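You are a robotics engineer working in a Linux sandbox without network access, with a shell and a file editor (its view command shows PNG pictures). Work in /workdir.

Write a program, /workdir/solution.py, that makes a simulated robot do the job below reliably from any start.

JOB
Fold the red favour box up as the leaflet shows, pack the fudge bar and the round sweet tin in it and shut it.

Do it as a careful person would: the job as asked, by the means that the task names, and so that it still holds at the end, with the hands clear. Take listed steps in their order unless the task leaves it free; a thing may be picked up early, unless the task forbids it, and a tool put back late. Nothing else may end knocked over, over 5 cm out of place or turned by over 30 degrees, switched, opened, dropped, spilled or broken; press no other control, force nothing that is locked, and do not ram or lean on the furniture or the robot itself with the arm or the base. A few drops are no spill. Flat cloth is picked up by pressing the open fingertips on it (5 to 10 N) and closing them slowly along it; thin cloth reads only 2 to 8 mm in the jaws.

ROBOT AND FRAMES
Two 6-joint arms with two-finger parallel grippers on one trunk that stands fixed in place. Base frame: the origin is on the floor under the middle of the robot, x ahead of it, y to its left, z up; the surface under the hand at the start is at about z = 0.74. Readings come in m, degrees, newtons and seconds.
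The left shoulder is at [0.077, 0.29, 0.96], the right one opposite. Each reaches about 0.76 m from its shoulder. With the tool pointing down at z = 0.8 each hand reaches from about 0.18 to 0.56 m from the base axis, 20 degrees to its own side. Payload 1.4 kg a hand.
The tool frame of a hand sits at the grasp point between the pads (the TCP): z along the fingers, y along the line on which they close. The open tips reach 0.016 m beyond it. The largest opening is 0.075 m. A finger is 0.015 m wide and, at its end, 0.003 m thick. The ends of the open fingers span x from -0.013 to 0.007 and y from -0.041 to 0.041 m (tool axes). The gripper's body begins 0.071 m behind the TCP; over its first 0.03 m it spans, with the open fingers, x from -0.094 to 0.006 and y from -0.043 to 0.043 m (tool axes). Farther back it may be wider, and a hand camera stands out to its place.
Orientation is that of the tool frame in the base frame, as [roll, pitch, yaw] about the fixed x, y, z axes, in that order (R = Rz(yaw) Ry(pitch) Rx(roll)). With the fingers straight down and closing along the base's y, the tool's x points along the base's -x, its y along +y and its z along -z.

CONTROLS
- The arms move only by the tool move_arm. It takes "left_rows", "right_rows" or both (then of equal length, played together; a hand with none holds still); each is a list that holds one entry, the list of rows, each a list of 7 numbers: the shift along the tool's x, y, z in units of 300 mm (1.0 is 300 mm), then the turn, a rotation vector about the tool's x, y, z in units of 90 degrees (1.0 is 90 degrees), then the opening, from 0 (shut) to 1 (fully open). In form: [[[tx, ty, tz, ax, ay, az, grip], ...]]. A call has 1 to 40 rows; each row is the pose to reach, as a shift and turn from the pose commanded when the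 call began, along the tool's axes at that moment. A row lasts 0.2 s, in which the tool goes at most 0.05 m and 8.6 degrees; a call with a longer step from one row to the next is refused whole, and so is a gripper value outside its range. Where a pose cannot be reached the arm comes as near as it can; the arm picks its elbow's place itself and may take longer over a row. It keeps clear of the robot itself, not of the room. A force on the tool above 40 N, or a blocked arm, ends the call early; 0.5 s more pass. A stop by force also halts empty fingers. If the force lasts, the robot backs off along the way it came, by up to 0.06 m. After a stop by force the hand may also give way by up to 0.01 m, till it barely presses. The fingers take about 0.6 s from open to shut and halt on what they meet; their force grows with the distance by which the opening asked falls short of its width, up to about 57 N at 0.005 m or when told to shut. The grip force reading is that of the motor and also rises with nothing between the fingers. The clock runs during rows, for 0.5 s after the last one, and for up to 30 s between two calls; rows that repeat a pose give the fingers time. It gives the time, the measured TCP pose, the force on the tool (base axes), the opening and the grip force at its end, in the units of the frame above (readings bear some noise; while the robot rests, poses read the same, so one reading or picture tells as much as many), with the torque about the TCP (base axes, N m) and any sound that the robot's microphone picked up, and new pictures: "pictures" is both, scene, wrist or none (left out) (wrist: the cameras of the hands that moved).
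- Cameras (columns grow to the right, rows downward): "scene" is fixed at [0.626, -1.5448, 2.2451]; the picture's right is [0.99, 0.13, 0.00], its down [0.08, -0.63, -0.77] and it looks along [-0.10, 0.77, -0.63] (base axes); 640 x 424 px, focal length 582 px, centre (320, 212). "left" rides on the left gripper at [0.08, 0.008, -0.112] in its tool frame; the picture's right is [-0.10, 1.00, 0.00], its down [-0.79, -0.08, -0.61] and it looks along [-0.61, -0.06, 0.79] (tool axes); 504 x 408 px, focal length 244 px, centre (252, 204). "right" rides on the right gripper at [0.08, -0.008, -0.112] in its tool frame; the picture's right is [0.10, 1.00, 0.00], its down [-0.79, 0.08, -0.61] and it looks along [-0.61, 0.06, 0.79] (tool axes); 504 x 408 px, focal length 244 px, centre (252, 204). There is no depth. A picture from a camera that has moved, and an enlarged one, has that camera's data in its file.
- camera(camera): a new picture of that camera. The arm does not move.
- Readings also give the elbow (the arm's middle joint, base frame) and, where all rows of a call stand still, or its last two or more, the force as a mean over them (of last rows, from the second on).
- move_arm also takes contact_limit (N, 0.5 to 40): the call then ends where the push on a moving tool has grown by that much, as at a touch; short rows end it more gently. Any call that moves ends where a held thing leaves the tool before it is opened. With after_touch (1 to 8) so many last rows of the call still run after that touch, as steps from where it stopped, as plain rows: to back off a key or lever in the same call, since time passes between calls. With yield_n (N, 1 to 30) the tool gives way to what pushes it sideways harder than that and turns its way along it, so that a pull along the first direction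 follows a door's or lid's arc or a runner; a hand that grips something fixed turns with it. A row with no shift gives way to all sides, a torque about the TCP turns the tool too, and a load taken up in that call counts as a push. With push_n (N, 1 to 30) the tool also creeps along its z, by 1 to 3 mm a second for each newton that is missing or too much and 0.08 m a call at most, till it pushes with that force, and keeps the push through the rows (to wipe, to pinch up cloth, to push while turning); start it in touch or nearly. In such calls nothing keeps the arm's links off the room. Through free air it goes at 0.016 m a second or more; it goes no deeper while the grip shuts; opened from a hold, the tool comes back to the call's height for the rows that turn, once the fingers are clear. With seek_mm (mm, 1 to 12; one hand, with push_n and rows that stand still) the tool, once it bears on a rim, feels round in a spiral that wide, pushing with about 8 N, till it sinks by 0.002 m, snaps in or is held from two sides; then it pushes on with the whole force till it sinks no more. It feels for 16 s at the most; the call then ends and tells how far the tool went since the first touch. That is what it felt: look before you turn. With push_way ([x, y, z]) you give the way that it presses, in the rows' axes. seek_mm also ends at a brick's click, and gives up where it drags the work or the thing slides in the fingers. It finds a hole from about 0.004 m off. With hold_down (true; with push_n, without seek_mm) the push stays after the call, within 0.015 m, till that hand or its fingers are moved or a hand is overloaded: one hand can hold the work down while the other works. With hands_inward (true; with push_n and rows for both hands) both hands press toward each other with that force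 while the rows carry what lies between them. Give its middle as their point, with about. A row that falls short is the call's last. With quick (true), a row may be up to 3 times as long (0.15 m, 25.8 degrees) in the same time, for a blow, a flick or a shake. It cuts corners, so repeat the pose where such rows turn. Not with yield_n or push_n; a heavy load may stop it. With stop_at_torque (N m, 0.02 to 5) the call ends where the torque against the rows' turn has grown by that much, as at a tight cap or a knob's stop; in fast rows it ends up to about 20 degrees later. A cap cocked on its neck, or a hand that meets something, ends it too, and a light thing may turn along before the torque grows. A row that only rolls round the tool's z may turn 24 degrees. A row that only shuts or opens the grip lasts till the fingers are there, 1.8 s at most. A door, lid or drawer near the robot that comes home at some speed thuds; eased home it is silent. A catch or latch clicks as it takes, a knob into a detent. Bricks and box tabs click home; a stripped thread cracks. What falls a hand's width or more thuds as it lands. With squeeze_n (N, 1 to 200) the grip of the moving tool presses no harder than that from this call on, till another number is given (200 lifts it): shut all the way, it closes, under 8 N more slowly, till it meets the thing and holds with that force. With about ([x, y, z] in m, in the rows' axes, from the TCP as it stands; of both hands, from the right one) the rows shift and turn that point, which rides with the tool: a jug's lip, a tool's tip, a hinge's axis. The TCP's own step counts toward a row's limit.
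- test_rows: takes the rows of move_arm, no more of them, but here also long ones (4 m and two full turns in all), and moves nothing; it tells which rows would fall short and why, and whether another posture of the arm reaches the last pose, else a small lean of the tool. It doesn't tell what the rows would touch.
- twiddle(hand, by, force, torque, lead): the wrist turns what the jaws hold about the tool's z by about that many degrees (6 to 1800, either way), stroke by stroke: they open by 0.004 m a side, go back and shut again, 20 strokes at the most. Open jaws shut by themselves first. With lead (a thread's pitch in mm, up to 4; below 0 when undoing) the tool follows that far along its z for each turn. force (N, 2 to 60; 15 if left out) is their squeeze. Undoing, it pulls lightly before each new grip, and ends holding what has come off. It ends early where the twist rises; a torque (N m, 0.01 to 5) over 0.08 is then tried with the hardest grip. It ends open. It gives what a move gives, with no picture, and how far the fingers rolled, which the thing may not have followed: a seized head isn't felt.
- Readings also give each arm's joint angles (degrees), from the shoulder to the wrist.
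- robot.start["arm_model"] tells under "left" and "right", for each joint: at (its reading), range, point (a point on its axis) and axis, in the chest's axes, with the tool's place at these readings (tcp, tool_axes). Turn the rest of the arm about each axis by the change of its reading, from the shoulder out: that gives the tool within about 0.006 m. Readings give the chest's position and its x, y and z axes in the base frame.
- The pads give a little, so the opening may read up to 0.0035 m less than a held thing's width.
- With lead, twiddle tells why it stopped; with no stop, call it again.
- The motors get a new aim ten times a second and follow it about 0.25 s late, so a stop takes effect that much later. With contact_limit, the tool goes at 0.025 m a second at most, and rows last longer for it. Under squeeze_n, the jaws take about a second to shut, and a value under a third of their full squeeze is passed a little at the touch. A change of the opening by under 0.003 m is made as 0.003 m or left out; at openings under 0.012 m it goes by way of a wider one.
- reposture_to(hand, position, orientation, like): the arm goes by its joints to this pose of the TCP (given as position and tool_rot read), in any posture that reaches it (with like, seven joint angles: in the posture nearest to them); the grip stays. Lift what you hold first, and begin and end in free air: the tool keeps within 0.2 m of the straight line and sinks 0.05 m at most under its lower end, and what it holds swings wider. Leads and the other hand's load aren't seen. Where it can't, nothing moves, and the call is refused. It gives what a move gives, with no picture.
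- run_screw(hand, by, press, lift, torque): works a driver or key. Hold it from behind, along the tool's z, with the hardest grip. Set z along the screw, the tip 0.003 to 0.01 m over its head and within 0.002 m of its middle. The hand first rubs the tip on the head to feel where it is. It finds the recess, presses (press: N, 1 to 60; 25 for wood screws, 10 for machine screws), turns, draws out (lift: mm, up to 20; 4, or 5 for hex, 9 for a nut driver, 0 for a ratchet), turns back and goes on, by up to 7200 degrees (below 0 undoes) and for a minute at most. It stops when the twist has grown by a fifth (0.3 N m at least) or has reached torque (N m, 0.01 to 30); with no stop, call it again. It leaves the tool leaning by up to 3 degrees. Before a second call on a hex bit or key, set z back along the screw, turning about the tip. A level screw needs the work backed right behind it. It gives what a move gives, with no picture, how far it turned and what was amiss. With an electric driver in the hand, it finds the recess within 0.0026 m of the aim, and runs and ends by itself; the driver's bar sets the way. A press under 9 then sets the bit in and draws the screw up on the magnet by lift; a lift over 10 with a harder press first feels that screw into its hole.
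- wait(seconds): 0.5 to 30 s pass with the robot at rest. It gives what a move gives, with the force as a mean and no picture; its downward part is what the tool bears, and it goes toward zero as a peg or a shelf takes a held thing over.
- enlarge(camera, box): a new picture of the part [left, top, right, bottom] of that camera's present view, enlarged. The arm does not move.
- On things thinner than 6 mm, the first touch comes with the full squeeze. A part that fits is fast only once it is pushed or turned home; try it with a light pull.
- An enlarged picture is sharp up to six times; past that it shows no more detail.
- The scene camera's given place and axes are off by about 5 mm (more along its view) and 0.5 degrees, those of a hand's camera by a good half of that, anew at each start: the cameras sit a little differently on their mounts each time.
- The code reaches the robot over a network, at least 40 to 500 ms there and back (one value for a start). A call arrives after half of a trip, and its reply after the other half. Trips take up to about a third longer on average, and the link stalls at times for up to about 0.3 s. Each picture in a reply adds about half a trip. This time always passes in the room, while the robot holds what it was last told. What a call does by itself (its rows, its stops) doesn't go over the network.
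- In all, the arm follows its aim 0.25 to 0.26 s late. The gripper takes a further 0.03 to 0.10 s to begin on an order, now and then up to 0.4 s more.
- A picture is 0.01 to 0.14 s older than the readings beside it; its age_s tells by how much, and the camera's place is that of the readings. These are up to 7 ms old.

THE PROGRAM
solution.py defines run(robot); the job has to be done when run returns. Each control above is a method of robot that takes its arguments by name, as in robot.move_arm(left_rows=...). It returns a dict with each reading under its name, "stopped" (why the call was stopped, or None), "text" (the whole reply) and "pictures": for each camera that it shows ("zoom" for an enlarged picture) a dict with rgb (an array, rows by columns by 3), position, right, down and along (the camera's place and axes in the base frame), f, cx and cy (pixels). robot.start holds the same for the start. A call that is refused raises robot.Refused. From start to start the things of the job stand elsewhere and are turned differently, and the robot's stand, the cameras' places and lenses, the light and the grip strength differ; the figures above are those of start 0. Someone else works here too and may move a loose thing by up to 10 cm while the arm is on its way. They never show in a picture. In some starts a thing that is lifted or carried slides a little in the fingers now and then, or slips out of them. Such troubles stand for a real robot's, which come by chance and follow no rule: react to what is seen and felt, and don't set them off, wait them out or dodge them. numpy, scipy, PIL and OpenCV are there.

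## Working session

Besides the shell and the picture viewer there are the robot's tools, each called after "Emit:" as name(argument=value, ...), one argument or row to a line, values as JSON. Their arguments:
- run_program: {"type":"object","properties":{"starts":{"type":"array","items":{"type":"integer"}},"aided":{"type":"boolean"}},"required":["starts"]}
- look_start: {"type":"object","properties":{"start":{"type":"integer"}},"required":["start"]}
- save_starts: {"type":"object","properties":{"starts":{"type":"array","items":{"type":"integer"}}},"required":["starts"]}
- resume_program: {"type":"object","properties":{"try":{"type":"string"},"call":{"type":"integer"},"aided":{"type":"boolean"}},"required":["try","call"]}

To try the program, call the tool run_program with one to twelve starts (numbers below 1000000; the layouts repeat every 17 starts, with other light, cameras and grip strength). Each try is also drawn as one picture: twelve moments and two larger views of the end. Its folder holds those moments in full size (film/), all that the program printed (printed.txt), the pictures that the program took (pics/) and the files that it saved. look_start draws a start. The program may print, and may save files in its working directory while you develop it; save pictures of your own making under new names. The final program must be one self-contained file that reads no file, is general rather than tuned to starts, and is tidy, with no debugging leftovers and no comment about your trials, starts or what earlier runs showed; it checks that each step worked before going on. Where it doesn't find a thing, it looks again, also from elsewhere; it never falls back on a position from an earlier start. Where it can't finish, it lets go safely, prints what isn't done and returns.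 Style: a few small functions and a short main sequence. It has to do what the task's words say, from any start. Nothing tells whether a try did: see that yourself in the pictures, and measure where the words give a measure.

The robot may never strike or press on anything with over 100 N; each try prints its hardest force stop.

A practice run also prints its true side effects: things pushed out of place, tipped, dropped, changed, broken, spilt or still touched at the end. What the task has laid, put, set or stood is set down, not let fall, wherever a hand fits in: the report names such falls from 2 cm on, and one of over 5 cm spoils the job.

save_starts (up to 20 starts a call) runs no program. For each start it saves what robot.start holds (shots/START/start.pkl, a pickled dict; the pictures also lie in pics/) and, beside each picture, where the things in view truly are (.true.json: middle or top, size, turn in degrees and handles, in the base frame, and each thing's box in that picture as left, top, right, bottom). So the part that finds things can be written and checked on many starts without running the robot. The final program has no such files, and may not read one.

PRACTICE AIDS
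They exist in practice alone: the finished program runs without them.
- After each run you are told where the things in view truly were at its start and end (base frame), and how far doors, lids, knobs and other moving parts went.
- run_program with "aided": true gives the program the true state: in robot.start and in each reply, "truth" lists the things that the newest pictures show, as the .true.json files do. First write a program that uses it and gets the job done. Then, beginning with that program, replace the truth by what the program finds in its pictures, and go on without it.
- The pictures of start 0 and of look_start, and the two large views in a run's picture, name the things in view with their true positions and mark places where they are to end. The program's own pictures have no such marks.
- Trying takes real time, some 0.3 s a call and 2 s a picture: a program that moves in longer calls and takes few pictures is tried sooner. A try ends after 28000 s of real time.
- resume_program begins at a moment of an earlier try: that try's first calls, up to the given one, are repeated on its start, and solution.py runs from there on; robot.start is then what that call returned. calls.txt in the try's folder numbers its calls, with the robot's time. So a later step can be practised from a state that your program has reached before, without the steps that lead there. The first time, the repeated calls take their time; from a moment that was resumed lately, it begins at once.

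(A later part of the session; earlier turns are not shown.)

```bash
cd /workdir/dev; sed -i 's/for w,cap in(.*/for w,cap in((0,12),(0,15),(0,20),(0,30)):/' /tmp/se.py; ./py /tmp/se.py; cat > /tmp/e.py <<'E'
from ed import *
sub('b','(change / 8)**2, 5)','(change / 8)**2, 12)')
sub('e','''            fits.append(tracker.fit(views, self.guess(views, *search)))
            if fits[-1].surplus(0.7) > 10:''','''            guess = self.guess(views, *search)
            fits.append(tracker.fit(views, guess))
            if fits[-1].surplus(0.7) > 10 and norm((fits[-1].state - guess)[:2]) < 0.006:''')
E
./py /tmp/e.py; ./py vt.py 074_start33 100 103; ./py vt.py 068_start4 120 155;  ./py vt.py 074_start20 375 386; grep -h -E "^! [0-9]+ look" ../runs/074_start{20,22,28,30,31,33}/log.txt | grep -oE "[a-z]+:-?[0-9]+/[0-9]+" | awk -F'[:/]' '($2-$3)^2>100{printf "%s ",$0}'
```

```text
516
0 12 7 0:376rfe96/86 0:546rlw96/85 10:495l102/91 2:507rlw69/84 20:504tf78/59 28:181lfe96/86 30:220rfe75/86
0 15 7 0:376rfe96/86 0:546rlw96/85 10:495l102/91 2:507rlw69/84 20:504tf78/59 28:181lfe96/86 30:220rfe75/86
0 20 6 0:376rfe96/86 10:495l102/91 2:507rlw69/84 20:504tf78/59 28:181lfe96/86 30:220rfe75/86
0 30 8 0:376rfe96/86 10:495l102/91 2:507rlw69/84 5:412riw0/68 5:441riw0/68 20:504tf78/59 28:181lfe96/86 30:220rfe75/86
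1 looks 4.7 s each
6 looks 1.6 s each
381 confirm [ 1. -1. -0.] rlw:47/81
3 looks 1.4 s each
rlw:47/84 rlw:47/81 rlw:51/87 llw:78/89 lwt:14/1 lwt:15/1 tf:123/89 tf:123/89 fw:111/35 fw:112/35 
```

```bash
cd /workdir/dev
python3 go.py real 0 sur-end set="RETRY=1;ONCE=('shut',)"; python3 -c "compile(open('/workdir/solution.py').read(),'s','exec')"; python3 go.py local 6 sur,front v='!M' | tail -4
```

```text
MARK sur 45 t=61 [387 187 -58]
!STOP force [-5. -2. 54.]
! Failed: the left hand was stopped on its way
 real 23s
```

Emit:
run_program(
  starts=[17,18,19,21,23,24,25,26,27,29,32,37],
  aided=true,
)

```text
start 17: the program ran to its end; ended at 980 s after 533 calls; force stops 0; side effects: none; picture: runs/076_start17/film.png
truly, at the start (base frame, m): red favour box middle [0.265, 0.124, 0.741], turned -60.0 degrees; fudge bar middle [0.551, -0.088, 0.758], turned -94.0 degrees; red favour box inside top [0.269, 0.126, 0.743], turned -60.0 degrees; round sweet tin middle [0.655, -0.102, 0.759], turned -98.0 degrees; red favour box back wall middle [0.351, 0.174, 0.741], turned to -0.0 degrees (shut 90.0, open 0.0); red favour box lid middle [0.435, 0.223, 0.741], turned to 0.0 degrees (shut 90.0, open 0.0); red favour box left back ear middle [0.282, 0.29, 0.741], turned to 0.0 degrees (shut 90.0, open 0.0); red favour box left lid wing middle [0.375, 0.328, 0.741], turned to 0.0 degrees (shut 90.0, open 0.0); red favour box right back ear middle [0.418, 0.057, 0.741], turned to 0.0 degrees (shut 90.0, open 0.0); red favour box left outer wall middle [0.194, 0.246, 0.741], turned to 0.0 degrees (shut 90.0, open 0.0); red favour box right lid wing middle [0.497, 0.119, 0.741], turned to 0.0 degrees (shut 90.0, open 0.0); red favour box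 right outer wall middle [0.336, 0.002, 0.741], turned to 0.0 degrees (shut 90.0, open 0.0); red favour box tuck flap middle [0.516, 0.27, 0.741], turned to -0.0 degrees (shut 90.0, open 0.0); red favour box left wall top middle [0.176, 0.277, 0.741], turned to 0.0 degrees (shut 90.0, open 0.0); red favour box front wall middle [0.18, 0.074, 0.741], turned to 0.0 degrees (shut 90.0, open 0.0); red favour box right wall top middle [0.354, -0.029, 0.741], turned to 0.0 degrees (shut 90.0, open 0.0)
truly, at the end (base frame, m): red favour box left wall top middle [0.29, 0.213, 0.806], turned to 93.1 degrees (shut 90.0, open 0.0); red favour box left lid wing middle [0.295, 0.207, 0.78], turned to 89.1 degrees (shut 90.0, open 0.0); red favour box left outer wall middle [0.288, 0.216, 0.774], turned to 89.6 degrees (shut 90.0, open 0.0); red favour box left inner wall middle [0.293, 0.211, 0.774], turned to 86.3 degrees (shut 90.0, open 0.0); red favour box lid middle [0.359, 0.133, 0.804], turned to 90.9 degrees (shut 90.0, open 0.0); red favour box back wall middle [0.409, 0.176, 0.774], turned to 91.2 degrees (shut 90.0, open 0.0); red favour box right wall top middle [0.427, 0.053, 0.806], turned to 92.2 degrees (shut 90.0, open 0.0); red favour box right lid wing middle [0.421, 0.059, 0.78], turned to 89.1 degrees (shut 90.0, open 0.0); red favour box front wall middle [0.308, 0.09, 0.774], turned to 89.2 degrees (shut 90.0, open 0.0); red favour box right outer wall middle [0.429, 0.051, 0.774], turned to 89.6 degrees (shut 90.0, open 0.0); red favour box tuck flap middle [0.31, 0.092, 0.773], turned to 88.8 degrees (shut 90.0, open 0.0); red favour box right inner wall middle [0.424, 0.056, 0.774], turned to 87.1 degrees (shut 90.0, open 0.0); leaflet middle [0.622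, 0.456, 0.873], turned -50.0 degrees; sweets parts board middle [0.6, -0.095, 0.744], turned -98.0 degrees
truly, parts that move: red favour box back wall turns from 90 (shut) to 0 (open) degrees: -0 at the start, -0 to 121.3 on the way, 91.2 at the end; red favour box lid turns from 90 (shut) to 0 (open) degrees: 0 at the start, -1.5 to 90.9 on the way, 90.9 at the end; red favour box left back ear turns from 90 (shut) to 0 (open) degrees: 0 at the start, 0 to 89.6 on the way, 89.6 at the end; red favour box left lid wing turns from 90 (shut) to 0 (open) degrees: 0 at the start, -1.5 to 89.1 on the way, 89.1 at the end; red favour box right back ear turns from 90 (shut) to 0 (open) degrees: 0 at the start, 0 to 90 on the way, 89.6 at the end; red favour box left outer wall turns from 90 (shut) to 0 (open) degrees: 0 at the start, -0.1 to 90 on the way, 89.6 at the end; red favour box right lid wing turns from 90 (shut) to 0 (open) degrees: 0 at the start, -1.4 to 89.1 on the way, 89.1 at the end; red favour box right outer wall turns from 90 (shut) to 0 (open) degrees: 0 at the start, 0 to 90.4 on the way, 89.6 at the end

start 18: the program ran to its end; ended at 1103 s after 572 calls; force stops 0; side effects: none; picture: runs/076_start18/film.png
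truly, at the start (base frame, m): red favour box middle [0.318, 0.222, 0.741], turned -29.0 degrees; fudge bar middle [0.715, -0.004, 0.758], turned 43.0 degrees; red favour box inside top [0.32, 0.226, 0.743], turned -29.0 degrees; round sweet tin middle [0.649, 0.078, 0.759], turned 39.0 degrees; red favour box left outer wall middle [0.195, 0.291, 0.741], turned to 0.0 degrees (shut 90.0, open 0.0); red favour box left back ear middle [0.249, 0.374, 0.741], turned to 0.0 degrees (shut 90.0, open 0.0); red favour box back wall middle [0.367, 0.309, 0.741], turned to -0.0 degrees (shut 90.0, open 0.0); red favour box left wall top middle [0.164, 0.309, 0.741], turned to 0.0 degrees (shut 90.0, open 0.0); red favour box left inner wall middle [0.133, 0.326, 0.741], turned to 0.0 degrees (shut 90.0, open 0.0); red favour box left front ear middle [0.153, 0.203, 0.741], turned to -0.0 degrees (shut 90.0, open 0.0); red favour box front wall middle [0.27, 0.136, 0.741], turned to 0.0 degrees (shut 90.0, open 0.0); red favour box left lid wing middle [0.31, 0.454, 0.741], turned to 0.0 degrees (shut 90.0, open 0.0); red favour box lid middle [0.415, 0.394, 0.741], turned to -0.0 degrees (shut 90.0, open 0.0); red favour box right back ear middle [0.484, 0.241, 0.741], turned to 0.0 degrees (shut 90.0, open 0.0); red favour box right outer wall middle [0.441, 0.153, 0.741], turned to 0.0 degrees (shut 90.0, open 0.0); red favour box right front ear middle [0.388, 0.071, 0.741], turned to -0.0 degrees (shut 90.0, open 0.0)
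truly, at the end (base frame, m): red favour box left wall top middle [0.308, 0.208, 0.806], turned to 93.4 degrees (shut 90.0, open 0.0); red favour box left lid wing middle [0.313, 0.201, 0.78], turned to 89.1 degrees (shut 90.0, open 0.0); red favour box left outer wall middle [0.306, 0.21, 0.774], turned to 89.6 degrees (shut 90.0, open 0.0); red favour box left inner wall middle [0.311, 0.205, 0.774], turned to 86.0 degrees (shut 90.0, open 0.0); red favour box lid middle [0.376, 0.127, 0.804], turned to 90.9 degrees (shut 90.0, open 0.0); red favour box back wall middle [0.426, 0.169, 0.774], turned to 91.2 degrees (shut 90.0, open 0.0); red favour box right wall top middle [0.443, 0.046, 0.806], turned to 92.4 degrees (shut 90.0, open 0.0); red favour box right lid wing middle [0.438, 0.052, 0.78], turned to 89.1 degrees (shut 90.0, open 0.0); red favour box right outer wall middle [0.445, 0.043, 0.774], turned to 89.6 degrees (shut 90.0, open 0.0); red favour box front wall middle [0.324, 0.084, 0.774], turned to 89.2 degrees (shut 90.0, open 0.0); red favour box right inner wall middle [0.44, 0.049, 0.774], turned to 87.0 degrees (shut 90.0, open 0.0); red favour box tuck flap middle [0.326, 0.086, 0.773], turned to 88.8 degrees (shut 90.0, open 0.0)
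truly, parts that move: red favour box left outer wall turns from 90 (shut) to 0 (open) degrees: 0 at the start, 0 to 90.3 on the way, 89.6 at the end; red favour box left back ear turns from 90 (shut) to 0 (open) degrees: 0 at the start, 0 to 89.9 on the way, 89.6 at the end; red favour box back wall turns from 90 (shut) to 0 (open) degrees: -0 at the start, -0.1 to 121.8 on the way, 91.2 at the end; red favour box left wall top turns from 90 (shut) to 0 (open) degrees: 0 at the start, -0.1 to 97.9 on the way, 93.4 at the end; red favour box left inner wall turns from 90 (shut) to 0 (open) degrees: 0 at the start, 0 to 101.9 on the way, 86 at the end; red favour box left front ear turns from 90 (shut) to 0 (open) degrees: -0 at the start, -2.3 to 89.9 on the way, 89.6 at the end; red favour box front wall turns from 90 (shut) to 0 (open) degrees: 0 at the start, 0 to 136.2 on the way, 89.2 at the end; red favour box left lid wing turns from 90 (shut) to 0 (open) degrees: 0 at the start, -1.5 to 89.1 on the way, 89.1 at the end

start 19: the program ran to its end; ended at 1188 s after 555 calls; force stops 0; side effects: none; picture: runs/076_start19/film.png
truly, at the start (base frame, m): red favour box middle [0.269, 0.249, 0.741], turned -28.0 degrees; fudge bar middle [0.633, 0.028, 0.758], turned 137.0 degrees; red favour box inside top [0.271, 0.252, 0.743], turned -28.0 degrees; round sweet tin middle [0.556, -0.043, 0.759], turned 133.0 degrees; red favour box back wall middle [0.316, 0.336, 0.741], turned to -0.0 degrees (shut 90.0, open 0.0); red favour box lid middle [0.362, 0.421, 0.741], turned to 0.0 degrees (shut 90.0, open 0.0); red favour box left back ear middle [0.197, 0.399, 0.741], turned to 0.0 degrees (shut 90.0, open 0.0); red favour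 box right back ear middle [0.434, 0.27, 0.741], turned to 0.0 degrees (shut 90.0, open 0.0); red favour box left outer wall middle [0.145, 0.316, 0.741], turned to 0.0 degrees (shut 90.0, open 0.0); red favour box left lid wing middle [0.256, 0.48, 0.741], turned to 0.0 degrees (shut 90.0, open 0.0); red favour box right lid wing middle [0.47, 0.365, 0.741], turned to 0.0 degrees (shut 90.0, open 0.0); red favour box right outer wall middle [0.393, 0.181, 0.741], turned to 0.0 degrees (shut 90.0, open 0.0); red favour box front wall middle [0.222, 0.162, 0.741], turned to 0.0 degrees (shut 90.0, open 0.0); red favour box left wall top middle [0.113, 0.333, 0.741], turned to 0.0 degrees (shut 90.0, open 0.0); red favour box right wall top middle [0.424, 0.164, 0.741], turned to 0.0 degrees (shut 90.0, open 0.0); red favour box tuck flap middle [0.407, 0.504, 0.741], turned to -0.0 degrees (shut 90.0, open 0.0)
truly, at the end (base frame, m): red favour box middle [0.394, 0.126, 0.741], turned -50.0 degrees; fudge bar middle [0.614, -0.171, 0.785], turned -119.0 degrees; red favour box inside top [0.398, 0.128, 0.743], turned -50.0 degrees; round sweet tin middle [0.6, 0.012, 0.759], turned 135.0 degrees; red favour box left lid wing middle [0.365, 0.23, 0.873], turned to 85.3 degrees (shut 90.0, open 0.0); red favour box right lid wing middle [0.493, 0.078, 0.873], turned to 82.6 degrees (shut 90.0, open 0.0); red favour box right wall top middle [0.462, 0.045, 0.806], turned to 92.2 degrees (shut 90.0, open 0.0); sweets parts board middle [0.597, -0.006, 0.744], turned 133.0 degrees; red favour box tuck flap middle [0.432, 0.157, 0.956], turned to 47.9 degrees (shut 90.0, open 0.0); red favour box right outer wall middle [0.464, 0.043, 0.774], turned to 89.6 degrees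 (shut 90.0, open 0.0); red favour box left wall top middle [0.327, 0.206, 0.806], turned to 93.9 degrees (shut 90.0, open 0.0); red favour box right inner wall middle [0.46, 0.048, 0.774], turned to 87.2 degrees (shut 90.0, open 0.0); red favour box left back ear middle [0.355, 0.23, 0.773], turned to 89.6 degrees (shut 90.0, open 0.0); red favour box lid middle [0.447, 0.17, 0.871], turned to -0.8 degrees (shut 90.0, open 0.0); red favour box left outer wall middle [0.325, 0.209, 0.774], turned to 89.6 degrees (shut 90.0, open 0.0); red favour box left inner wall middle [0.329, 0.203, 0.774], turned to 85.5 degrees (shut 90.0, open 0.0)
truly, parts that move: red favour box back wall turns from 90 (shut) to 0 (open) degrees: -0 at the start, -0.1 to 122.5 on the way, 89.5 at the end; red favour box lid turns from 90 (shut) to 0 (open) degrees: 0 at the start, -2.2 to 7.6 on the way, -0.8 at the end; red favour box left back ear turns from 90 (shut) to 0 (open) degrees: 0 at the start, 0 to 89.7 on the way, 89.6 at the end; red favour box right back ear turns from 90 (shut) to 0 (open) degrees: 0 at the start, 0 to 131.6 on the way, 89.6 at the end; red favour box left outer wall turns from 90 (shut) to 0 (open) degrees: 0 at the start, -0.8 to 90 on the way, 89.6 at the end; red favour box left lid wing turns from 90 (shut) to 0 (open) degrees: 0 at the start, -1.5 to 86.7 on the way, 85.3 at the end; red favour box right lid wing turns from 90 (shut) to 0 (open) degrees: 0 at the start, -1.4 to 84.4 on the way, 82.6 at the end; red favour box right outer wall turns from 90 (shut) to 0 (open) degrees: 0 at the start, -0.1 to 90.4 on the way, 89.6 at the end

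start 21: the program ran to its end; ended at 1127 s after 560 calls; force stops 0; side effects: none; picture: runs/076_start21/film.png
truly, at the start (base frame, m): red favour box middle [0.262, 0.148, 0.741], turned -34.0 degrees; fudge bar middle [0.612, -0.092, 0.758], turned -109.0 degrees; red favour box inside top [0.265, 0.151, 0.743], turned -34.0 degrees; round sweet tin middle [0.708, -0.133, 0.759], turned -113.0 degrees; red favour box back wall middle [0.318, 0.23, 0.741], turned to -0.0 degrees (shut 90.0, open 0.0); red favour box right outer wall middle [0.379, 0.068, 0.741], turned to 0.0 degrees (shut 90.0, open 0.0); red favour box front wall middle [0.207, 0.066, 0.741], turned to 0.0 degrees (shut 90.0, open 0.0); red favour box right back ear middle [0.429, 0.153, 0.741], turned to 0.0 degrees (shut 90.0, open 0.0); red favour box right wall top middle [0.409, 0.048, 0.741], turned to 0.0 degrees (shut 90.0, open 0.0); red favour box right front ear middle [0.319, -0.009, 0.741], turned to -0.0 degrees (shut 90.0, open 0.0); red favour box left outer wall middle [0.146, 0.227, 0.741], turned to 0.0 degrees (shut 90.0, open 0.0); red favour box lid middle [0.373, 0.31, 0.741], turned to -0.0 degrees (shut 90.0, open 0.0); red favour box left back ear middle [0.206, 0.305, 0.741], turned to 0.0 degrees (shut 90.0, open 0.0); red favour box right inner wall middle [0.438, 0.028, 0.741], turned to 0.0 degrees (shut 90.0, open 0.0); red favour box right lid wing middle [0.474, 0.243, 0.741], turned to 0.0 degrees (shut 90.0, open 0.0); red favour box left front ear middle [0.096, 0.143, 0.741], turned to -0.0 degrees (shut 90.0, open 0.0)
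truly, at the end (base frame, m): red favour box left wall top middle [0.298, 0.219, 0.806], turned to 93.3 degrees (shut 90.0, open 0.0); red favour box left lid wing middle [0.303, 0.213, 0.78], turned to 89.1 degrees (shut 90.0, open 0.0); red favour box left outer wall middle [0.296, 0.222, 0.774], turned to 89.6 degrees (shut 90.0, open 0.0); red favour box left inner wall middle [0.3, 0.216, 0.774], turned to 86.0 degrees (shut 90.0, open 0.0); red favour box lid middle [0.365, 0.139, 0.804], turned to 90.9 degrees (shut 90.0, open 0.0); red favour box back wall middle [0.416, 0.181, 0.774], turned to 91.2 degrees (shut 90.0, open 0.0); red favour box right wall top middle [0.433, 0.058, 0.806], turned to 92.2 degrees (shut 90.0, open 0.0); red favour box right lid wing middle [0.428, 0.064, 0.78], turned to 89.1 degrees (shut 90.0, open 0.0); red favour box front wall middle [0.314, 0.096, 0.774], turned to 89.2 degrees (shut 90.0, open 0.0); red favour box right outer wall middle [0.435, 0.055, 0.774], turned to 89.6 degrees (shut 90.0, open 0.0); red favour box tuck flap middle [0.316, 0.097, 0.773], turned to 88.8 degrees (shut 90.0, open 0.0); red favour box right inner wall middle [0.43, 0.061, 0.774], turned to 87.2 degrees (shut 90.0, open 0.0); sweets parts board middle [0.658, -0.111, 0.744], turned -113.0 degrees
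truly, parts that move: red favour box back wall turns from 90 (shut) to 0 (open) degrees: -0 at the start, -0.1 to 120.6 on the way, 91.2 at the end; red favour box right outer wall turns from 90 (shut) to 0 (open) degrees: 0 at the start, -0.1 to 90.4 on the way, 89.6 at the end; red favour box front wall turns from 90 (shut) to 0 (open) degrees: 0 at the start, 0 to 135.3 on the way, 89.2 at the end; red favour box right back ear turns from 90 (shut) to 0 (open) degrees: 0 at the start, 0 to 90 on the way, 89.6 at the end; red favour box right wall top turns from 90 (shut) to 0 (open) degrees: 0 at the start, -0.1 to 98.3 on the way, 92.2 at the end; red favour box right front ear turns from 90 (shut) to 0 (open) degrees: -0 at the start, -1.4 to 90 on the way, 89.6 at the end; red favour box left outer wall turns from 90 (shut) to 0 (open) degrees: 0 at the start, 0 to 90.4 on the way, 89.6 at the end; red favour box lid turns from 90 (shut) to 0 (open) degrees: -0 at the start, -2.7 to 90.9 on the way, 90.9 at the end

start 23: the program ran to its end; ended at 1054 s after 545 calls; force stops 1, the hardest at 40 N; side effects: none; picture: runs/076_start23/film.png
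truly, at the start (base frame, m): red favour box middle [0.387, 0.187, 0.741], turned -58.0 degrees; fudge bar middle [0.384, -0.223, 0.758], turned -86.0 degrees; red favour box inside top [0.39, 0.189, 0.743], turned -58.0 degrees; round sweet tin middle [0.489, -0.223, 0.759], turned -90.0 degrees; red favour box front wall middle [0.304, 0.134, 0.741], turned to 0.0 degrees (shut 90.0, open 0.0); red favour box right front ear middle [0.377, 0.021, 0.741], turned to -0.0 degrees (shut 90.0, open 0.0); red favour box left front ear middle [0.232, 0.249, 0.741], turned to -0.0 degrees (shut 90.0, open 0.0); red favour box right outer wall middle [0.463, 0.068, 0.741], turned to 0.0 degrees (shut 90.0, open 0.0); sweets parts board middle [0.434, -0.223, 0.744], turned -90.0 degrees; red favour box left outer wall middle [0.311, 0.306, 0.741], turned to 0.0 degrees (shut 90.0, open 0.0); red favour box right wall top middle [0.482, 0.038, 0.741], turned to 0.0 degrees (shut 90.0, open 0.0); red favour box back wall middle [0.471, 0.24, 0.741], turned to -0.0 degrees (shut 90.0, open 0.0); red favour box right inner wall middle [0.501, 0.008, 0.741], turned to 0.0 degrees (shut 90.0, open 0.0); red favour box left wall top middle [0.292, 0.336, 0.741], turned to 0.0 degrees (shut 90.0, open 0.0); red favour box right back ear middle [0.542, 0.126, 0.741], turned to 0.0 degrees (shut 90.0, open 0.0); red favour box left inner wall middle [0.273, 0.366, 0.741], turned to 0.0 degrees (shut 90.0, open 0.0)
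truly, at the end (base frame, m): red favour box left wall top middle [0.322, 0.21, 0.806], turned to 93.4 degrees (shut 90.0, open 0.0); red favour box left outer wall middle [0.32, 0.212, 0.774], turned to 89.6 degrees (shut 90.0, open 0.0); red favour box left lid wing middle [0.327, 0.204, 0.78], turned to 89.1 degrees (shut 90.0, open 0.0); red favour box left inner wall middle [0.324, 0.207, 0.774], turned to 86.0 degrees (shut 90.0, open 0.0); sweets parts board middle [0.434, -0.223, 0.744], turned -90.0 degrees; red favour box lid middle [0.39, 0.13, 0.804], turned to 90.9 degrees (shut 90.0, open 0.0); red favour box back wall middle [0.44, 0.172, 0.774], turned to 91.2 degrees (shut 90.0, open 0.0); red favour box right front ear middle [0.43, 0.025, 0.773], turned to 89.6 degrees (shut 90.0, open 0.0); red favour box right wall top middle [0.458, 0.049, 0.806], turned to 92.1 degrees (shut 90.0, open 0.0); red favour box front wall middle [0.339, 0.086, 0.774], turned to 89.2 degrees (shut 90.0, open 0.0); red favour box right lid wing middle [0.453, 0.055, 0.78], turned to 89.1 degrees (shut 90.0, open 0.0); red favour box right outer wall middle [0.46, 0.047, 0.774], turned to 89.6 degrees (shut 90.0, open 0.0); red favour box right inner wall middle [0.456, 0.052, 0.774], turned to 87.3 degrees (shut 90.0, open 0.0)
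truly, parts that move: red favour box front wall turns from 90 (shut) to 0 (open) degrees: 0 at the start, 0 to 135.7 on the way, 89.2 at the end; red favour box right front ear turns from 90 (shut) to 0 (open) degrees: -0 at the start, -1.7 to 90 on the way, 89.6 at the end; red favour box left front ear turns from 90 (shut) to 0 (open) degrees: -0 at the start, -1.7 to 89.6 on the way, 89.6 at the end; red favour box right outer wall turns from 90 (shut) to 0 (open) degrees: 0 at the start, -0.1 to 90.4 on the way, 89.6 at the end; red favour box left outer wall turns from 90 (shut) to 0 (open) degrees: 0 at the start, 0 to 89.9 on the way, 89.6 at the end; red favour box right wall top turns from 90 (shut) to 0 (open) degrees: 0 at the start, 0 to 98 on the way, 92.1 at the end; red favour box back wall turns from 90 (shut) to 0 (open) degrees: -0 at the start, -0.1 to 122 on the way, 91.2 at the end; red favour box right inner wall turns from 90 (shut) to 0 (open) degrees: 0 at the start, 0 to 111 on the way, 87.3 at the end

start 24: the program ran to its end; ended at 978 s after 552 calls; force stops 0; side effects: none; picture: runs/076_start24/film.png
truly, at the start (base frame, m): red favour box middle [0.28, 0.199, 0.741], turned -78.0 degrees; fudge bar middle [0.629, -0.1, 0.758], turned 38.0 degrees; red favour box inside top [0.284, 0.2, 0.743], turned -78.0 degrees; round sweet tin middle [0.571, -0.013, 0.759], turned 34.0 degrees; red favour box back wall middle [0.377, 0.22, 0.741], turned to -0.0 degrees (shut 90.0, open 0.0); red favour box lid middle [0.472, 0.241, 0.741], turned to 0.0 degrees (shut 90.0, open 0.0); red favour box left back ear middle [0.347, 0.352, 0.741], turned to 0.0 degrees (shut 90.0, open 0.0); red favour box left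 outer wall middle [0.25, 0.337, 0.741], turned to 0.0 degrees (shut 90.0, open 0.0); red favour box right back ear middle [0.404, 0.088, 0.741], turned to 0.0 degrees (shut 90.0, open 0.0); red favour box left lid wing middle [0.447, 0.36, 0.741], turned to 0.0 degrees (shut 90.0, open 0.0); red favour box right outer wall middle [0.31, 0.062, 0.741], turned to 0.0 degrees (shut 90.0, open 0.0); red favour box front wall middle [0.183, 0.178, 0.741], turned to 0.0 degrees (shut 90.0, open 0.0); red favour box left wall top middle [0.242, 0.372, 0.741], turned to 0.0 degrees (shut 90.0, open 0.0); red favour box right lid wing middle [0.499, 0.123, 0.741], turned to 0.0 degrees (shut 90.0, open 0.0); water jug middle [0.46, -0.7, 0.865], turned 135.0 degrees; red favour box right wall top middle [0.317, 0.027, 0.741], turned to 0.0 degrees (shut 90.0, open 0.0)
truly, at the end (base frame, m): fudge bar middle [0.4, 0.088, 0.752], turned 41.0 degrees; red favour box left wall top middle [0.323, 0.208, 0.806], turned to 93.5 degrees (shut 90.0, open 0.0); red favour box left lid wing middle [0.325, 0.2, 0.79], turned to 88.9 degrees (shut 90.0, open 0.0); red favour box left outer wall middle [0.32, 0.21, 0.774], turned to 89.6 degrees (shut 90.0, open 0.0); red favour box lid middle [0.392, 0.128, 0.814], turned to 82.5 degrees (shut 90.0, open 0.0); red favour box back wall middle [0.441, 0.171, 0.774], turned to 91.2 degrees (shut 90.0, open 0.0); red favour box tuck flap middle [0.343, 0.087, 0.792], turned to 96.3 degrees (shut 90.0, open 0.0); red favour box right wall top middle [0.46, 0.048, 0.806], turned to 92.1 degrees (shut 90.0, open 0.0); red favour box right lid wing middle [0.452, 0.052, 0.79], turned to 88.9 degrees (shut 90.0, open 0.0); red favour box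 front wall middle [0.341, 0.085, 0.774], turned to 89.5 degrees (shut 90.0, open 0.0); red favour box right outer wall middle [0.462, 0.046, 0.774], turned to 89.6 degrees (shut 90.0, open 0.0); leaflet middle [0.596, 0.552, 0.873], turned -46.0 degrees; sweets parts board middle [0.607, -0.057, 0.744], turned 34.0 degrees
truly, parts that move: red favour box back wall turns from 90 (shut) to 0 (open) degrees: -0 at the start, -0.1 to 123.1 on the way, 91.2 at the end; red favour box lid turns from 90 (shut) to 0 (open) degrees: 0 at the start, -1.9 to 82.6 on the way, 82.5 at the end; red favour box left back ear turns from 90 (shut) to 0 (open) degrees: 0 at the start, 0 to 89.7 on the way, 89.6 at the end; red favour box left outer wall turns from 90 (shut) to 0 (open) degrees: 0 at the start, 0 to 90 on the way, 89.6 at the end; red favour box right back ear turns from 90 (shut) to 0 (open) degrees: 0 at the start, 0 to 90 on the way, 89.6 at the end; red favour box left lid wing turns from 90 (shut) to 0 (open) degrees: 0 at the start, -1.5 to 88.9 on the way, 88.9 at the end; red favour box right outer wall turns from 90 (shut) to 0 (open) degrees: 0 at the start, -0.1 to 90.4 on the way, 89.6 at the end; red favour box front wall turns from 90 (shut) to 0 (open) degrees: 0 at the start, 0 to 136.5 on the way, 89.5 at the end

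start 25: the program ran to its end; ended at 975 s after 498 calls; force stops 0; side effects: none; picture: runs/076_start25/film.png
truly, at the start (base frame, m): red favour box middle [0.314, 0.193, 0.741], turned -7.0 degrees; fudge bar middle [0.491, -0.024, 0.758], turned -115.0 degrees; red favour box inside top [0.314, 0.197, 0.743], turned -7.0 degrees; round sweet tin middle [0.583, -0.074, 0.759], turned -119.0 degrees; red favour box back wall middle [0.325, 0.291, 0.741], turned to -0.0 degrees (shut 90.0, open 0.0); red favour box front wall middle [0.302, 0.095, 0.741], turned to 0.0 degrees (shut 90.0, open 0.0); red favour box right outer wall middle [0.454, 0.176, 0.741], turned to 0.0 degrees (shut 90.0, open 0.0); red favour box right back ear middle [0.459, 0.274, 0.741], turned to 0.0 degrees (shut 90.0, open 0.0); red favour box left outer wall middle [0.174, 0.209, 0.741], turned to 0.0 degrees (shut 90.0, open 0.0); red favour box left back ear middle [0.191, 0.305, 0.741], turned to 0.0 degrees (shut 90.0, open 0.0); red favour box lid middle [0.337, 0.388, 0.741], turned to 0.0 degrees (shut 90.0, open 0.0); water jug middle [0.46, -0.629, 0.865], turned 135.0 degrees; red favour box right wall top middle [0.49, 0.172, 0.741], turned to 0.0 degrees (shut 90.0, open 0.0); red favour box left wall top middle [0.138, 0.213, 0.741], turned to 0.0 degrees (shut 90.0, open 0.0); red favour box right front ear middle [0.436, 0.08, 0.741], turned to -0.0 degrees (shut 90.0, open 0.0); red favour box left front ear middle [0.168, 0.111, 0.741], turned to -0.0 degrees (shut 90.0, open 0.0)
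truly, at the end (base frame, m): red favour box left wall top middle [0.292, 0.216, 0.806], turned to 93.2 degrees (shut 90.0, open 0.0); red favour box left lid wing middle [0.297, 0.21, 0.78], turned to 89.1 degrees (shut 90.0, open 0.0); red favour box left outer wall middle [0.289, 0.218, 0.774], turned to 89.6 degrees (shut 90.0, open 0.0); red favour box left inner wall middle [0.294, 0.213, 0.774], turned to 86.1 degrees (shut 90.0, open 0.0); red favour box lid middle [0.363, 0.138, 0.804], turned to 90.9 degrees (shut 90.0, open 0.0); red favour box back wall middle [0.411, 0.182, 0.774], turned to 91.2 degrees (shut 90.0, open 0.0); red favour box right wall top middle [0.433, 0.06, 0.806], turned to 91.5 degrees (shut 90.0, open 0.0); red favour box front wall middle [0.313, 0.093, 0.774], turned to 89.2 degrees (shut 90.0, open 0.0); red favour box right lid wing middle [0.428, 0.066, 0.78], turned to 89.1 degrees (shut 90.0, open 0.0); red favour box tuck flap middle [0.315, 0.095, 0.773], turned to 88.8 degrees (shut 90.0, open 0.0); red favour box right outer wall middle [0.435, 0.058, 0.774], turned to 89.6 degrees (shut 90.0, open 0.0); red favour box right inner wall middle [0.431, 0.063, 0.774], turned to 87.8 degrees (shut 90.0, open 0.0); sweets parts board middle [0.535, -0.048, 0.744], turned -119.0 degrees; leaflet middle [0.614, 0.572, 0.873], turned -51.0 degrees
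truly, parts that move: red favour box back wall turns from 90 (shut) to 0 (open) degrees: -0 at the start, -0.1 to 121 on the way, 91.2 at the end; red favour box front wall turns from 90 (shut) to 0 (open) degrees: 0 at the start, 0 to 135.4 on the way, 89.2 at the end; red favour box right outer wall turns from 90 (shut) to 0 (open) degrees: 0 at the start, -0.1 to 90.4 on the way, 89.6 at the end; red favour box right back ear turns from 90 (shut) to 0 (open) degrees: 0 at the start, 0 to 126.2 on the way, 89.6 at the end; red favour box left outer wall turns from 90 (shut) to 0 (open) degrees: 0 at the start, 0 to 90.4 on the way, 89.6 at the end; red favour box left back ear turns from 90 (shut) to 0 (open) degrees: 0 at the start, 0 to 90 on the way, 89.6 at the end; red favour box lid turns from 90 (shut) to 0 (open) degrees: 0 at the start, -1.5 to 90.9 on the way, 90.9 at the end; red favour box right wall top turns from 90 (shut) to 0 (open) degrees: 0 at the start, 0 to 95.8 on the way, 91.5 at the end

start 26: the program ran to its end; ended at 837 s after 394 calls; force stops 5, the hardest at 56 N; side effects: favour front is still touched; favour left front ear is still touched; favour left side is still touched; favour left roll is still touched; favour left inner is still touched; picture: runs/076_start26/film.png
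truly, at the start (base frame, m): red favour box middle [0.395, 0.23, 0.741], turned -80.0 degrees; fudge bar middle [0.452, -0.164, 0.758], turned -131.0 degrees; red favour box inside top [0.399, 0.23, 0.743], turned -80.0 degrees; round sweet tin middle [0.526, -0.239, 0.759], turned -135.0 degrees; red favour box front wall middle [0.298, 0.213, 0.741], turned to 0.0 degrees (shut 90.0, open 0.0); red favour box right front ear middle [0.322, 0.08, 0.741], turned to -0.0 degrees (shut 90.0, open 0.0); red favour box right outer wall middle [0.419, 0.091, 0.741], turned to 0.0 degrees (shut 90.0, open 0.0); left small pail handle middle [0.397, -0.658, 0.929], turned to -0.0 degrees (shut 0.0, open 266.0); small tin pail middle [0.362, -0.678, 0.925], turned -60.0 degrees; red favour box left front ear middle [0.276, 0.346, 0.741], turned to -0.0 degrees (shut 90.0, open 0.0); red favour box back wall middle [0.493, 0.246, 0.741], turned to -0.0 degrees (shut 90.0, open 0.0); red favour box right wall top middle [0.425, 0.055, 0.741], turned to 0.0 degrees (shut 90.0, open 0.0); red favour box left outer wall middle [0.372, 0.369, 0.741], turned to 0.0 degrees (shut 90.0, open 0.0); red favour box right back ear middle [0.515, 0.113, 0.741], turned to 0.0 degrees (shut 90.0, open 0.0); red favour box right inner wall middle [0.431, 0.021, 0.741], turned to 0.0 degrees (shut 90.0, open 0.0); red favour box left wall top middle [0.366, 0.404, 0.741], turned to 0.0 degrees (shut 90.0, open 0.0)
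truly, at the end (base frame, m): red favour box middle [0.373, 0.166, 0.741], turned -92.0 degrees; fudge bar middle [0.452, -0.164, 0.758], turned -131.0 degrees; red favour box inside top [0.377, 0.166, 0.743], turned -92.0 degrees; round sweet tin middle [0.526, -0.239, 0.759], turned -135.0 degrees; red favour box left outer wall middle [0.378, 0.292, 0.769], turned to 58.5 degrees (shut 90.0, open 0.0); red favour box left wall top middle [0.379, 0.308, 0.8], turned to 37.1 degrees (shut 90.0, open 0.0); red favour box left front ear middle [0.341, 0.274, 0.773], turned to 87.8 degrees (shut 90.0, open 0.0); red favour box left inner wall middle [0.378, 0.284, 0.825], turned to 43.0 degrees (shut 90.0, open 0.0); red favour box left back ear middle [0.414, 0.271, 0.773], turned to 87.3 degrees (shut 90.0, open 0.0); red favour box front wall middle [0.307, 0.169, 0.774], turned to 90.2 degrees (shut 90.0, open 0.0); red favour box right inner wall middle [0.37, 0.065, 0.774], turned to 87.3 degrees (shut 90.0, open 0.0); red favour box right wall top middle [0.37, 0.061, 0.806], turned to 92.0 degrees (shut 90.0, open 0.0); red favour box right outer wall middle [0.369, 0.058, 0.774], turned to 89.6 degrees (shut 90.0, open 0.0); red favour box left lid wing middle [0.447, 0.285, 0.873], turned to -1.2 degrees (shut 90.0, open 0.0); red favour box back wall middle [0.44, 0.164, 0.774], turned to 89.3 degrees (shut 90.0, open 0.0); red favour box lid middle [0.442, 0.164, 0.871], turned to -0.2 degrees (shut 90.0, open 0.0)
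truly, parts that move: red favour box front wall turns from 90 (shut) to 0 (open) degrees: 0 at the start, 0 to 135.4 on the way, 90.2 at the end; red favour box right front ear turns from 90 (shut) to 0 (open) degrees: -0 at the start, -1.5 to 90 on the way, 89.6 at the end; red favour box right outer wall turns from 90 (shut) to 0 (open) degrees: 0 at the start, -0.1 to 90.4 on the way, 89.6 at the end; left small pail handle turns from 0 (shut) to 266 (open) degrees: -0 at the start, -0 to -0 on the way, -0 at the end; red favour box left front ear turns from 90 (shut) to 0 (open) degrees: -0 at the start, -1.5 to 89.6 on the way, 87.8 at the end; red favour box back wall turns from 90 (shut) to 0 (open) degrees: -0 at the start, -0.1 to 122.1 on the way, 89.3 at the end; red favour box right wall top turns from 90 (shut) to 0 (open) degrees: 0 at the start, -0.1 to 94.2 on the way, 92 at the end; red favour box left outer wall turns from 90 (shut) to 0 (open) degrees: 0 at the start, 0 to 89.5 on the way, 58.5 at the end

start 27: the program ran to its end; ended at 1156 s after 600 calls; force stops 1, the hardest at 40 N; side effects: none; picture: runs/076_start27/film.png
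truly, at the start (base frame, m): red favour box middle [0.265, 0.15, 0.741], turned -37.0 degrees; fudge bar middle [0.592, -0.046, 0.758], turned -151.0 degrees; red favour box inside top [0.267, 0.153, 0.743], turned -37.0 degrees; round sweet tin middle [0.637, -0.141, 0.759], turned -155.0 degrees; red favour box back wall middle [0.324, 0.229, 0.741], turned to -0.0 degrees (shut 90.0, open 0.0); red favour box right outer wall middle [0.377, 0.065, 0.741], turned to 0.0 degrees (shut 90.0, open 0.0); red favour box front wall middle [0.205, 0.071, 0.741], turned to 0.0 degrees (shut 90.0, open 0.0); red favour box right back ear middle [0.431, 0.147, 0.741], turned to 0.0 degrees (shut 90.0, open 0.0); red favour box right wall top middle [0.406, 0.044, 0.741], turned to 0.0 degrees (shut 90.0, open 0.0); red favour box right front ear middle [0.314, -0.009, 0.741], turned to -0.0 degrees (shut 90.0, open 0.0); red favour box left outer wall middle [0.152, 0.234, 0.741], turned to 0.0 degrees (shut 90.0, open 0.0); red favour box lid middle [0.383, 0.307, 0.741], turned to 0.0 degrees (shut 90.0, open 0.0); red favour box left back ear middle [0.215, 0.309, 0.741], turned to 0.0 degrees (shut 90.0, open 0.0); red favour box right inner wall middle [0.434, 0.022, 0.741], turned to 0.0 degrees (shut 90.0, open 0.0); red favour box left front ear middle [0.098, 0.152, 0.741], turned to -0.0 degrees (shut 90.0, open 0.0); red favour box right lid wing middle [0.48, 0.235, 0.741], turned to 0.0 degrees (shut 90.0, open 0.0)
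truly, at the end (base frame, m): red favour box middle [0.392, 0.131, 0.741], turned -50.0 degrees; fudge bar middle [0.469, -0.147, 0.749], turned -105.0 degrees; red favour box inside top [0.395, 0.134, 0.743], turned -50.0 degrees; round sweet tin middle [0.368, 0.157, 0.753], turned -115.0 degrees; red favour box left lid wing middle [0.36, 0.236, 0.873], turned to 82.7 degrees (shut 90.0, open 0.0); red favour box tuck flap middle [0.427, 0.161, 0.955], turned to 50.1 degrees (shut 90.0, open 0.0); sweets parts board middle [0.63, -0.118, 0.744], turned -145.0 degrees; red favour box left wall top middle [0.324, 0.212, 0.806], turned to 92.8 degrees (shut 90.0, open 0.0); red favour box left back ear middle [0.352, 0.235, 0.773], turned to 89.6 degrees (shut 90.0, open 0.0); red favour box lid middle [0.444, 0.175, 0.871], turned to 0.1 degrees (shut 90.0, open 0.0); red favour box left outer wall middle [0.322, 0.214, 0.774], turned to 89.6 degrees (shut 90.0, open 0.0); red favour box left inner wall middle [0.326, 0.209, 0.774], turned to 86.5 degrees (shut 90.0, open 0.0); red favour box back wall middle [0.443, 0.175, 0.774], turned to 89.3 degrees (shut 90.0, open 0.0); red favour box right lid wing middle [0.49, 0.083, 0.873], turned to 81.2 degrees (shut 90.0, open 0.0); red favour box front wall middle [0.341, 0.088, 0.774], turned to 89.4 degrees (shut 90.0, open 0.0); shredded paper tuft middle [0.809, -0.486, 0.983], turned -15.0 degrees
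truly, parts that move: red favour box back wall turns from 90 (shut) to 0 (open) degrees: -0 at the start, -0.1 to 122.1 on the way, 89.3 at the end; red favour box right outer wall turns from 90 (shut) to 0 (open) degrees: 0 at the start, -0.1 to 90.4 on the way, 89.6 at the end; red favour box front wall turns from 90 (shut) to 0 (open) degrees: 0 at the start, 0 to 138.1 on the way, 89.4 at the end; red favour box right back ear turns from 90 (shut) to 0 (open) degrees: 0 at the start, 0 to 90 on the way, 89.6 at the end; red favour box right wall top turns from 90 (shut) to 0 (open) degrees: 0 at the start, 0 to 97.5 on the way, 85.5 at the end; red favour box right front ear turns from 90 (shut) to 0 (open) degrees: -0 at the start, -5 to 90 on the way, 89.6 at the end; red favour box left outer wall turns from 90 (shut) to 0 (open) degrees: 0 at the start, 0 to 90.3 on the way, 89.6 at the end; red favour box lid turns from 90 (shut) to 0 (open) degrees: 0 at the start, -1.5 to 7.5 on the way, 0.1 at the end

start 29: the program ran to its end; ended at 965 s after 506 calls; force stops 0; side effects: none; picture: runs/076_start29/film.png
truly, at the start (base frame, m): red favour box middle [0.444, 0.228, 0.741], turned -76.0 degrees; fudge bar middle [0.495, -0.188, 0.758], turned 148.0 degrees; red favour box inside top [0.447, 0.229, 0.743], turned -76.0 degrees; round sweet tin middle [0.434, -0.274, 0.759], turned 144.0 degrees; shredded paper tuft middle [0.378, -0.616, 0.983], turned -60.0 degrees; red favour box front wall middle [0.348, 0.204, 0.741], turned to 0.0 degrees (shut 90.0, open 0.0); shredded paper tuft middle [0.299, -0.661, 0.983], turned -60.0 degrees; red favour box right front ear middle [0.381, 0.073, 0.741], turned to -0.0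 degrees (shut 90.0, open 0.0); left small pail handle middle [0.397, -0.658, 0.929], turned to -0.0 degrees (shut 0.0, open 266.0); small tin pail middle [0.362, -0.678, 0.925], turned -60.0 degrees; red favour box right outer wall middle [0.477, 0.091, 0.741], turned to 0.0 degrees (shut 90.0, open 0.0); red favour box right wall top middle [0.486, 0.056, 0.741], turned to 0.0 degrees (shut 90.0, open 0.0); red favour box left front ear middle [0.316, 0.335, 0.741], turned to -0.0 degrees (shut 90.0, open 0.0); red favour box right inner wall middle [0.494, 0.022, 0.741], turned to 0.0 degrees (shut 90.0, open 0.0); shredded paper tuft middle [0.345, -0.741, 0.983], turned -60.0 degrees; red favour box back wall middle [0.54, 0.251, 0.741], turned to -0.0 degrees (shut 90.0, open 0.0)
truly, at the end (base frame, m): red favour box left wall top middle [0.33, 0.217, 0.806], turned to 92.5 degrees (shut 90.0, open 0.0); red favour box left outer wall middle [0.328, 0.219, 0.774], turned to 89.6 degrees (shut 90.0, open 0.0); red favour box left lid wing middle [0.335, 0.211, 0.78], turned to 89.1 degrees (shut 90.0, open 0.0); red favour box left inner wall middle [0.333, 0.214, 0.774], turned to 86.8 degrees (shut 90.0, open 0.0); red favour box lid middle [0.398, 0.136, 0.804], turned to 90.9 degrees (shut 90.0, open 0.0); sweets parts board middle [0.466, -0.229, 0.744], turned 144.0 degrees; red favour box back wall middle [0.448, 0.178, 0.774], turned to 91.2 degrees (shut 90.0, open 0.0); red favour box right wall top middle [0.465, 0.055, 0.806], turned to 92.1 degrees (shut 90.0, open 0.0); red favour box front wall middle [0.346, 0.093, 0.774], turned to 89.2 degrees (shut 90.0, open 0.0); red favour box tuck flap middle [0.348, 0.095, 0.773], turned to 88.8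 degrees (shut 90.0, open 0.0); red favour box right lid wing middle [0.46, 0.061, 0.78], turned to 89.1 degrees (shut 90.0, open 0.0); red favour box right outer wall middle [0.467, 0.053, 0.774], turned to 89.6 degrees (shut 90.0, open 0.0); red favour box right inner wall middle [0.463, 0.058, 0.774], turned to 87.3 degrees (shut 90.0, open 0.0)
truly, parts that move: red favour box front wall turns from 90 (shut) to 0 (open) degrees: 0 at the start, 0 to 134.8 on the way, 89.2 at the end; red favour box right front ear turns from 90 (shut) to 0 (open) degrees: -0 at the start, -0.8 to 90.1 on the way, 89.6 at the end; left small pail handle turns from 0 (shut) to 266 (open) degrees: -0 at the start, -0 to -0 on the way, -0 at the end; red favour box right outer wall turns from 90 (shut) to 0 (open) degrees: 0 at the start, -0.1 to 90.4 on the way, 89.6 at the end; red favour box right wall top turns from 90 (shut) to 0 (open) degrees: 0 at the start, -0.1 to 98.3 on the way, 92.1 at the end; red favour box left front ear turns from 90 (shut) to 0 (open) degrees: -0 at the start, -0.8 to 90 on the way, 89.6 at the end; red favour box right inner wall turns from 90 (shut) to 0 (open) degrees: 0 at the start, -0.1 to 110.6 on the way, 87.3 at the end; red favour box back wall turns from 90 (shut) to 0 (open) degrees: -0 at the start, -0.1 to 122.5 on the way, 91.2 at the end

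start 32: the program ran to its end; ended at 888 s after 479 calls; force stops 0; side effects: none; picture: runs/076_start32/film.png
truly, at the start (base frame, m): red favour box middle [0.346, 0.249, 0.741], turned -38.0 degrees; fudge bar middle [0.623, -0.015, 0.758], turned -164.0 degrees; red favour box inside top [0.348, 0.252, 0.743], turned -38.0 degrees; round sweet tin middle [0.645, -0.118, 0.759], turned -168.0 degrees; red favour box front wall middle [0.286, 0.171, 0.741], turned to 0.0 degrees (shut 90.0, open 0.0); red favour box right outer wall middle [0.457, 0.163, 0.741], turned to 0.0 degrees (shut 90.0, open 0.0); red favour box back wall middle [0.407, 0.327, 0.741], turned to -0.0 degrees (shut 90.0, open 0.0); red favour box right front ear middle [0.393, 0.089, 0.741], turned to -0.0 degrees (shut 90.0, open 0.0); red favour box right wall top middle [0.486, 0.141, 0.741], turned to 0.0 degrees (shut 90.0, open 0.0); red favour box right back ear middle [0.513, 0.244, 0.741], turned to 0.0 degrees (shut 90.0, open 0.0); red favour box left outer wall middle [0.235, 0.335, 0.741], turned to 0.0 degrees (shut 90.0, open 0.0); red favour box left front ear middle [0.18, 0.254, 0.741], turned to -0.0 degrees (shut 90.0, open 0.0); red favour box right inner wall middle [0.514, 0.119, 0.741], turned to 0.0 degrees (shut 90.0, open 0.0); red favour box left back ear middle [0.299, 0.409, 0.741], turned to 0.0 degrees (shut 90.0, open 0.0); red favour box left wall top middle [0.206, 0.357, 0.741], turned to 0.0 degrees (shut 90.0, open 0.0); red favour box lid middle [0.466, 0.404, 0.741], turned to 0.0 degrees (shut 90.0, open 0.0)
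truly, at the end (base frame, m): red favour box left wall top middle [0.31, 0.216, 0.806], turned to 93.2 degrees (shut 90.0, open 0.0); red favour box left outer wall middle [0.308, 0.218, 0.774], turned to 89.6 degrees (shut 90.0, open 0.0); red favour box left lid wing middle [0.315, 0.21, 0.78], turned to 89.1 degrees (shut 90.0, open 0.0); red favour box left inner wall middle [0.312, 0.213, 0.774], turned to 86.1 degrees (shut 90.0, open 0.0); red favour box lid middle [0.378, 0.136, 0.804], turned to 90.9 degrees (shut 90.0, open 0.0); red favour box back wall middle [0.428, 0.179, 0.774], turned to 91.2 degrees (shut 90.0, open 0.0); red favour box right wall top middle [0.446, 0.056, 0.806], turned to 92.2 degrees (shut 90.0, open 0.0); red favour box front wall middle [0.327, 0.092, 0.774], turned to 89.2 degrees (shut 90.0, open 0.0); red favour box tuck flap middle [0.329, 0.094, 0.773], turned to 88.8 degrees (shut 90.0, open 0.0); red favour box right lid wing middle [0.441, 0.062, 0.78], turned to 89.1 degrees (shut 90.0, open 0.0); red favour box right outer wall middle [0.448, 0.053, 0.774], turned to 89.6 degrees (shut 90.0, open 0.0); red favour box right inner wall middle [0.444, 0.059, 0.774], turned to 87.1 degrees (shut 90.0, open 0.0); sweets parts board middle [0.634, -0.064, 0.744], turned -168.0 degrees
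truly, parts that move: red favour box front wall turns from 90 (shut) to 0 (open) degrees: 0 at the start, 0 to 136.6 on the way, 89.2 at the end; red favour box right outer wall turns from 90 (shut) to 0 (open) degrees: 0 at the start, -0.1 to 90.4 on the way, 89.6 at the end; red favour box back wall turns from 90 (shut) to 0 (open) degrees: -0 at the start, -0.1 to 123.3 on the way, 91.2 at the end; red favour box right front ear turns from 90 (shut) to 0 (open) degrees: -0 at the start, -2.8 to 90 on the way, 89.6 at the end; red favour box right wall top turns from 90 (shut) to 0 (open) degrees: 0 at the start, -0.1 to 97.7 on the way, 92.2 at the end; red favour box right back ear turns from 90 (shut) to 0 (open) degrees: 0 at the start, 0 to 90 on the way, 89.6 at the end; red favour box left outer wall turns from 90 (shut) to 0 (open) degrees: 0 at the start, 0 to 90.4 on the way, 89.6 at the end; red favour box left front ear turns from 90 (shut) to 0 (open) degrees: -0 at the start, -2.8 to 90 on the way, 89.6 at the end

start 37: the program ran to its end; ended at 987 s after 528 calls; force stops 0; side effects: none; picture: runs/076_start37/film.png
truly, at the start (base frame, m): red favour box middle [0.285, -0.061, 0.741], turned -72.0 degrees; fudge bar middle [0.325, -0.537, 0.758], turned -53.0 degrees; red favour box inside top [0.289, -0.059, 0.743], turned -72.0 degrees; round sweet tin middle [0.414, -0.48, 0.759], turned -57.0 degrees; red favour box left outer wall middle [0.242, 0.074, 0.741], turned to 0.0 degrees (shut 90.0, open 0.0); red favour box back wall middle [0.379, -0.03, 0.741], turned to -0.0 degrees (shut 90.0, open 0.0); red favour box front wall middle [0.191, -0.091, 0.741], turned to 0.0 degrees (shut 90.0, open 0.0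); red favour box left wall top middle [0.231, 0.108, 0.741], turned to 0.0 degrees (shut 90.0, open 0.0); red favour box left back ear middle [0.336, 0.098, 0.741], turned to 0.0 degrees (shut 90.0, open 0.0); red favour box left inner wall middle [0.22, 0.141, 0.741], turned to 0.0 degrees (shut 90.0, open 0.0); red favour box right outer wall middle [0.329, -0.195, 0.741], turned to 0.0 degrees (shut 90.0, open 0.0); red favour box lid middle [0.472, 0.0, 0.741], turned to 0.0 degrees (shut 90.0, open 0.0); red favour box left lid wing middle [0.436, 0.116, 0.741], turned to 0.0 degrees (shut 90.0, open 0.0); red favour box right back ear middle [0.42, -0.159, 0.741], turned to 0.0 degrees (shut 90.0, open 0.0); red favour box right front ear middle [0.234, -0.219, 0.741], turned to -0.0 degrees (shut 90.0, open 0.0); red favour box right wall top middle [0.34, -0.229, 0.741], turned to 0.0 degrees (shut 90.0, open 0.0)
truly, at the end (base frame, m): red favour box middle [0.393, 0.132, 0.741], turned -51.0 degrees; red favour box left wall top middle [0.326, 0.214, 0.806], turned to 92.4 degrees (shut 90.0, open 0.0); red favour box left outer wall middle [0.324, 0.216, 0.774], turned to 89.6 degrees (shut 90.0, open 0.0); red favour box left lid wing middle [0.331, 0.207, 0.78], turned to 89.1 degrees (shut 90.0, open 0.0); red favour box left inner wall middle [0.329, 0.211, 0.774], turned to 87.0 degrees (shut 90.0, open 0.0); red favour box lid middle [0.393, 0.132, 0.804], turned to 90.9 degrees (shut 90.0, open 0.0); red favour box back wall middle [0.444, 0.174, 0.774], turned to 91.2 degrees (shut 90.0, open 0.0); red favour box right front ear middle [0.431, 0.028, 0.773], turned to 89.6 degrees (shut 90.0, open 0.0); red favour box right wall top middle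 [0.46, 0.051, 0.806], turned to 92.9 degrees (shut 90.0, open 0.0); red favour box tuck flap middle [0.344, 0.092, 0.773], turned to 88.8 degrees (shut 90.0, open 0.0); red favour box front wall middle [0.341, 0.09, 0.774], turned to 89.2 degrees (shut 90.0, open 0.0); red favour box right lid wing middle [0.455, 0.057, 0.78], turned to 89.1 degrees (shut 90.0, open 0.0); red favour box right outer wall middle [0.462, 0.048, 0.774], turned to 89.6 degrees (shut 90.0, open 0.0); red favour box right inner wall middle [0.457, 0.054, 0.774], turned to 86.5 degrees (shut 90.0, open 0.0); sweets parts board middle [0.369, -0.512, 0.744], turned -57.0 degrees
truly, parts that move: red favour box left outer wall turns from 90 (shut) to 0 (open) degrees: 0 at the start, 0 to 90.4 on the way, 89.6 at the end; red favour box back wall turns from 90 (shut) to 0 (open) degrees: -0 at the start, -0.1 to 121.6 on the way, 91.2 at the end; red favour box front wall turns from 90 (shut) to 0 (open) degrees: 0 at the start, 0 to 135 on the way, 89.2 at the end; red favour box left wall top turns from 90 (shut) to 0 (open) degrees: 0 at the start, -0.1 to 96.2 on the way, 92.4 at the end; red favour box left back ear turns from 90 (shut) to 0 (open) degrees: 0 at the start, -0.2 to 97.8 on the way, 89.6 at the end; red favour box left inner wall turns from 90 (shut) to 0 (open) degrees: 0 at the start, 0 to 110.1 on the way, 87 at the end; red favour box right outer wall turns from 90 (shut) to 0 (open) degrees: 0 at the start, -0.1 to 90.1 on the way, 89.6 at the end; red favour box lid turns from 90 (shut) to 0 (open) degrees: 0 at the start, -1.5 to 90.9 on the way, 90.9 at the end
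```

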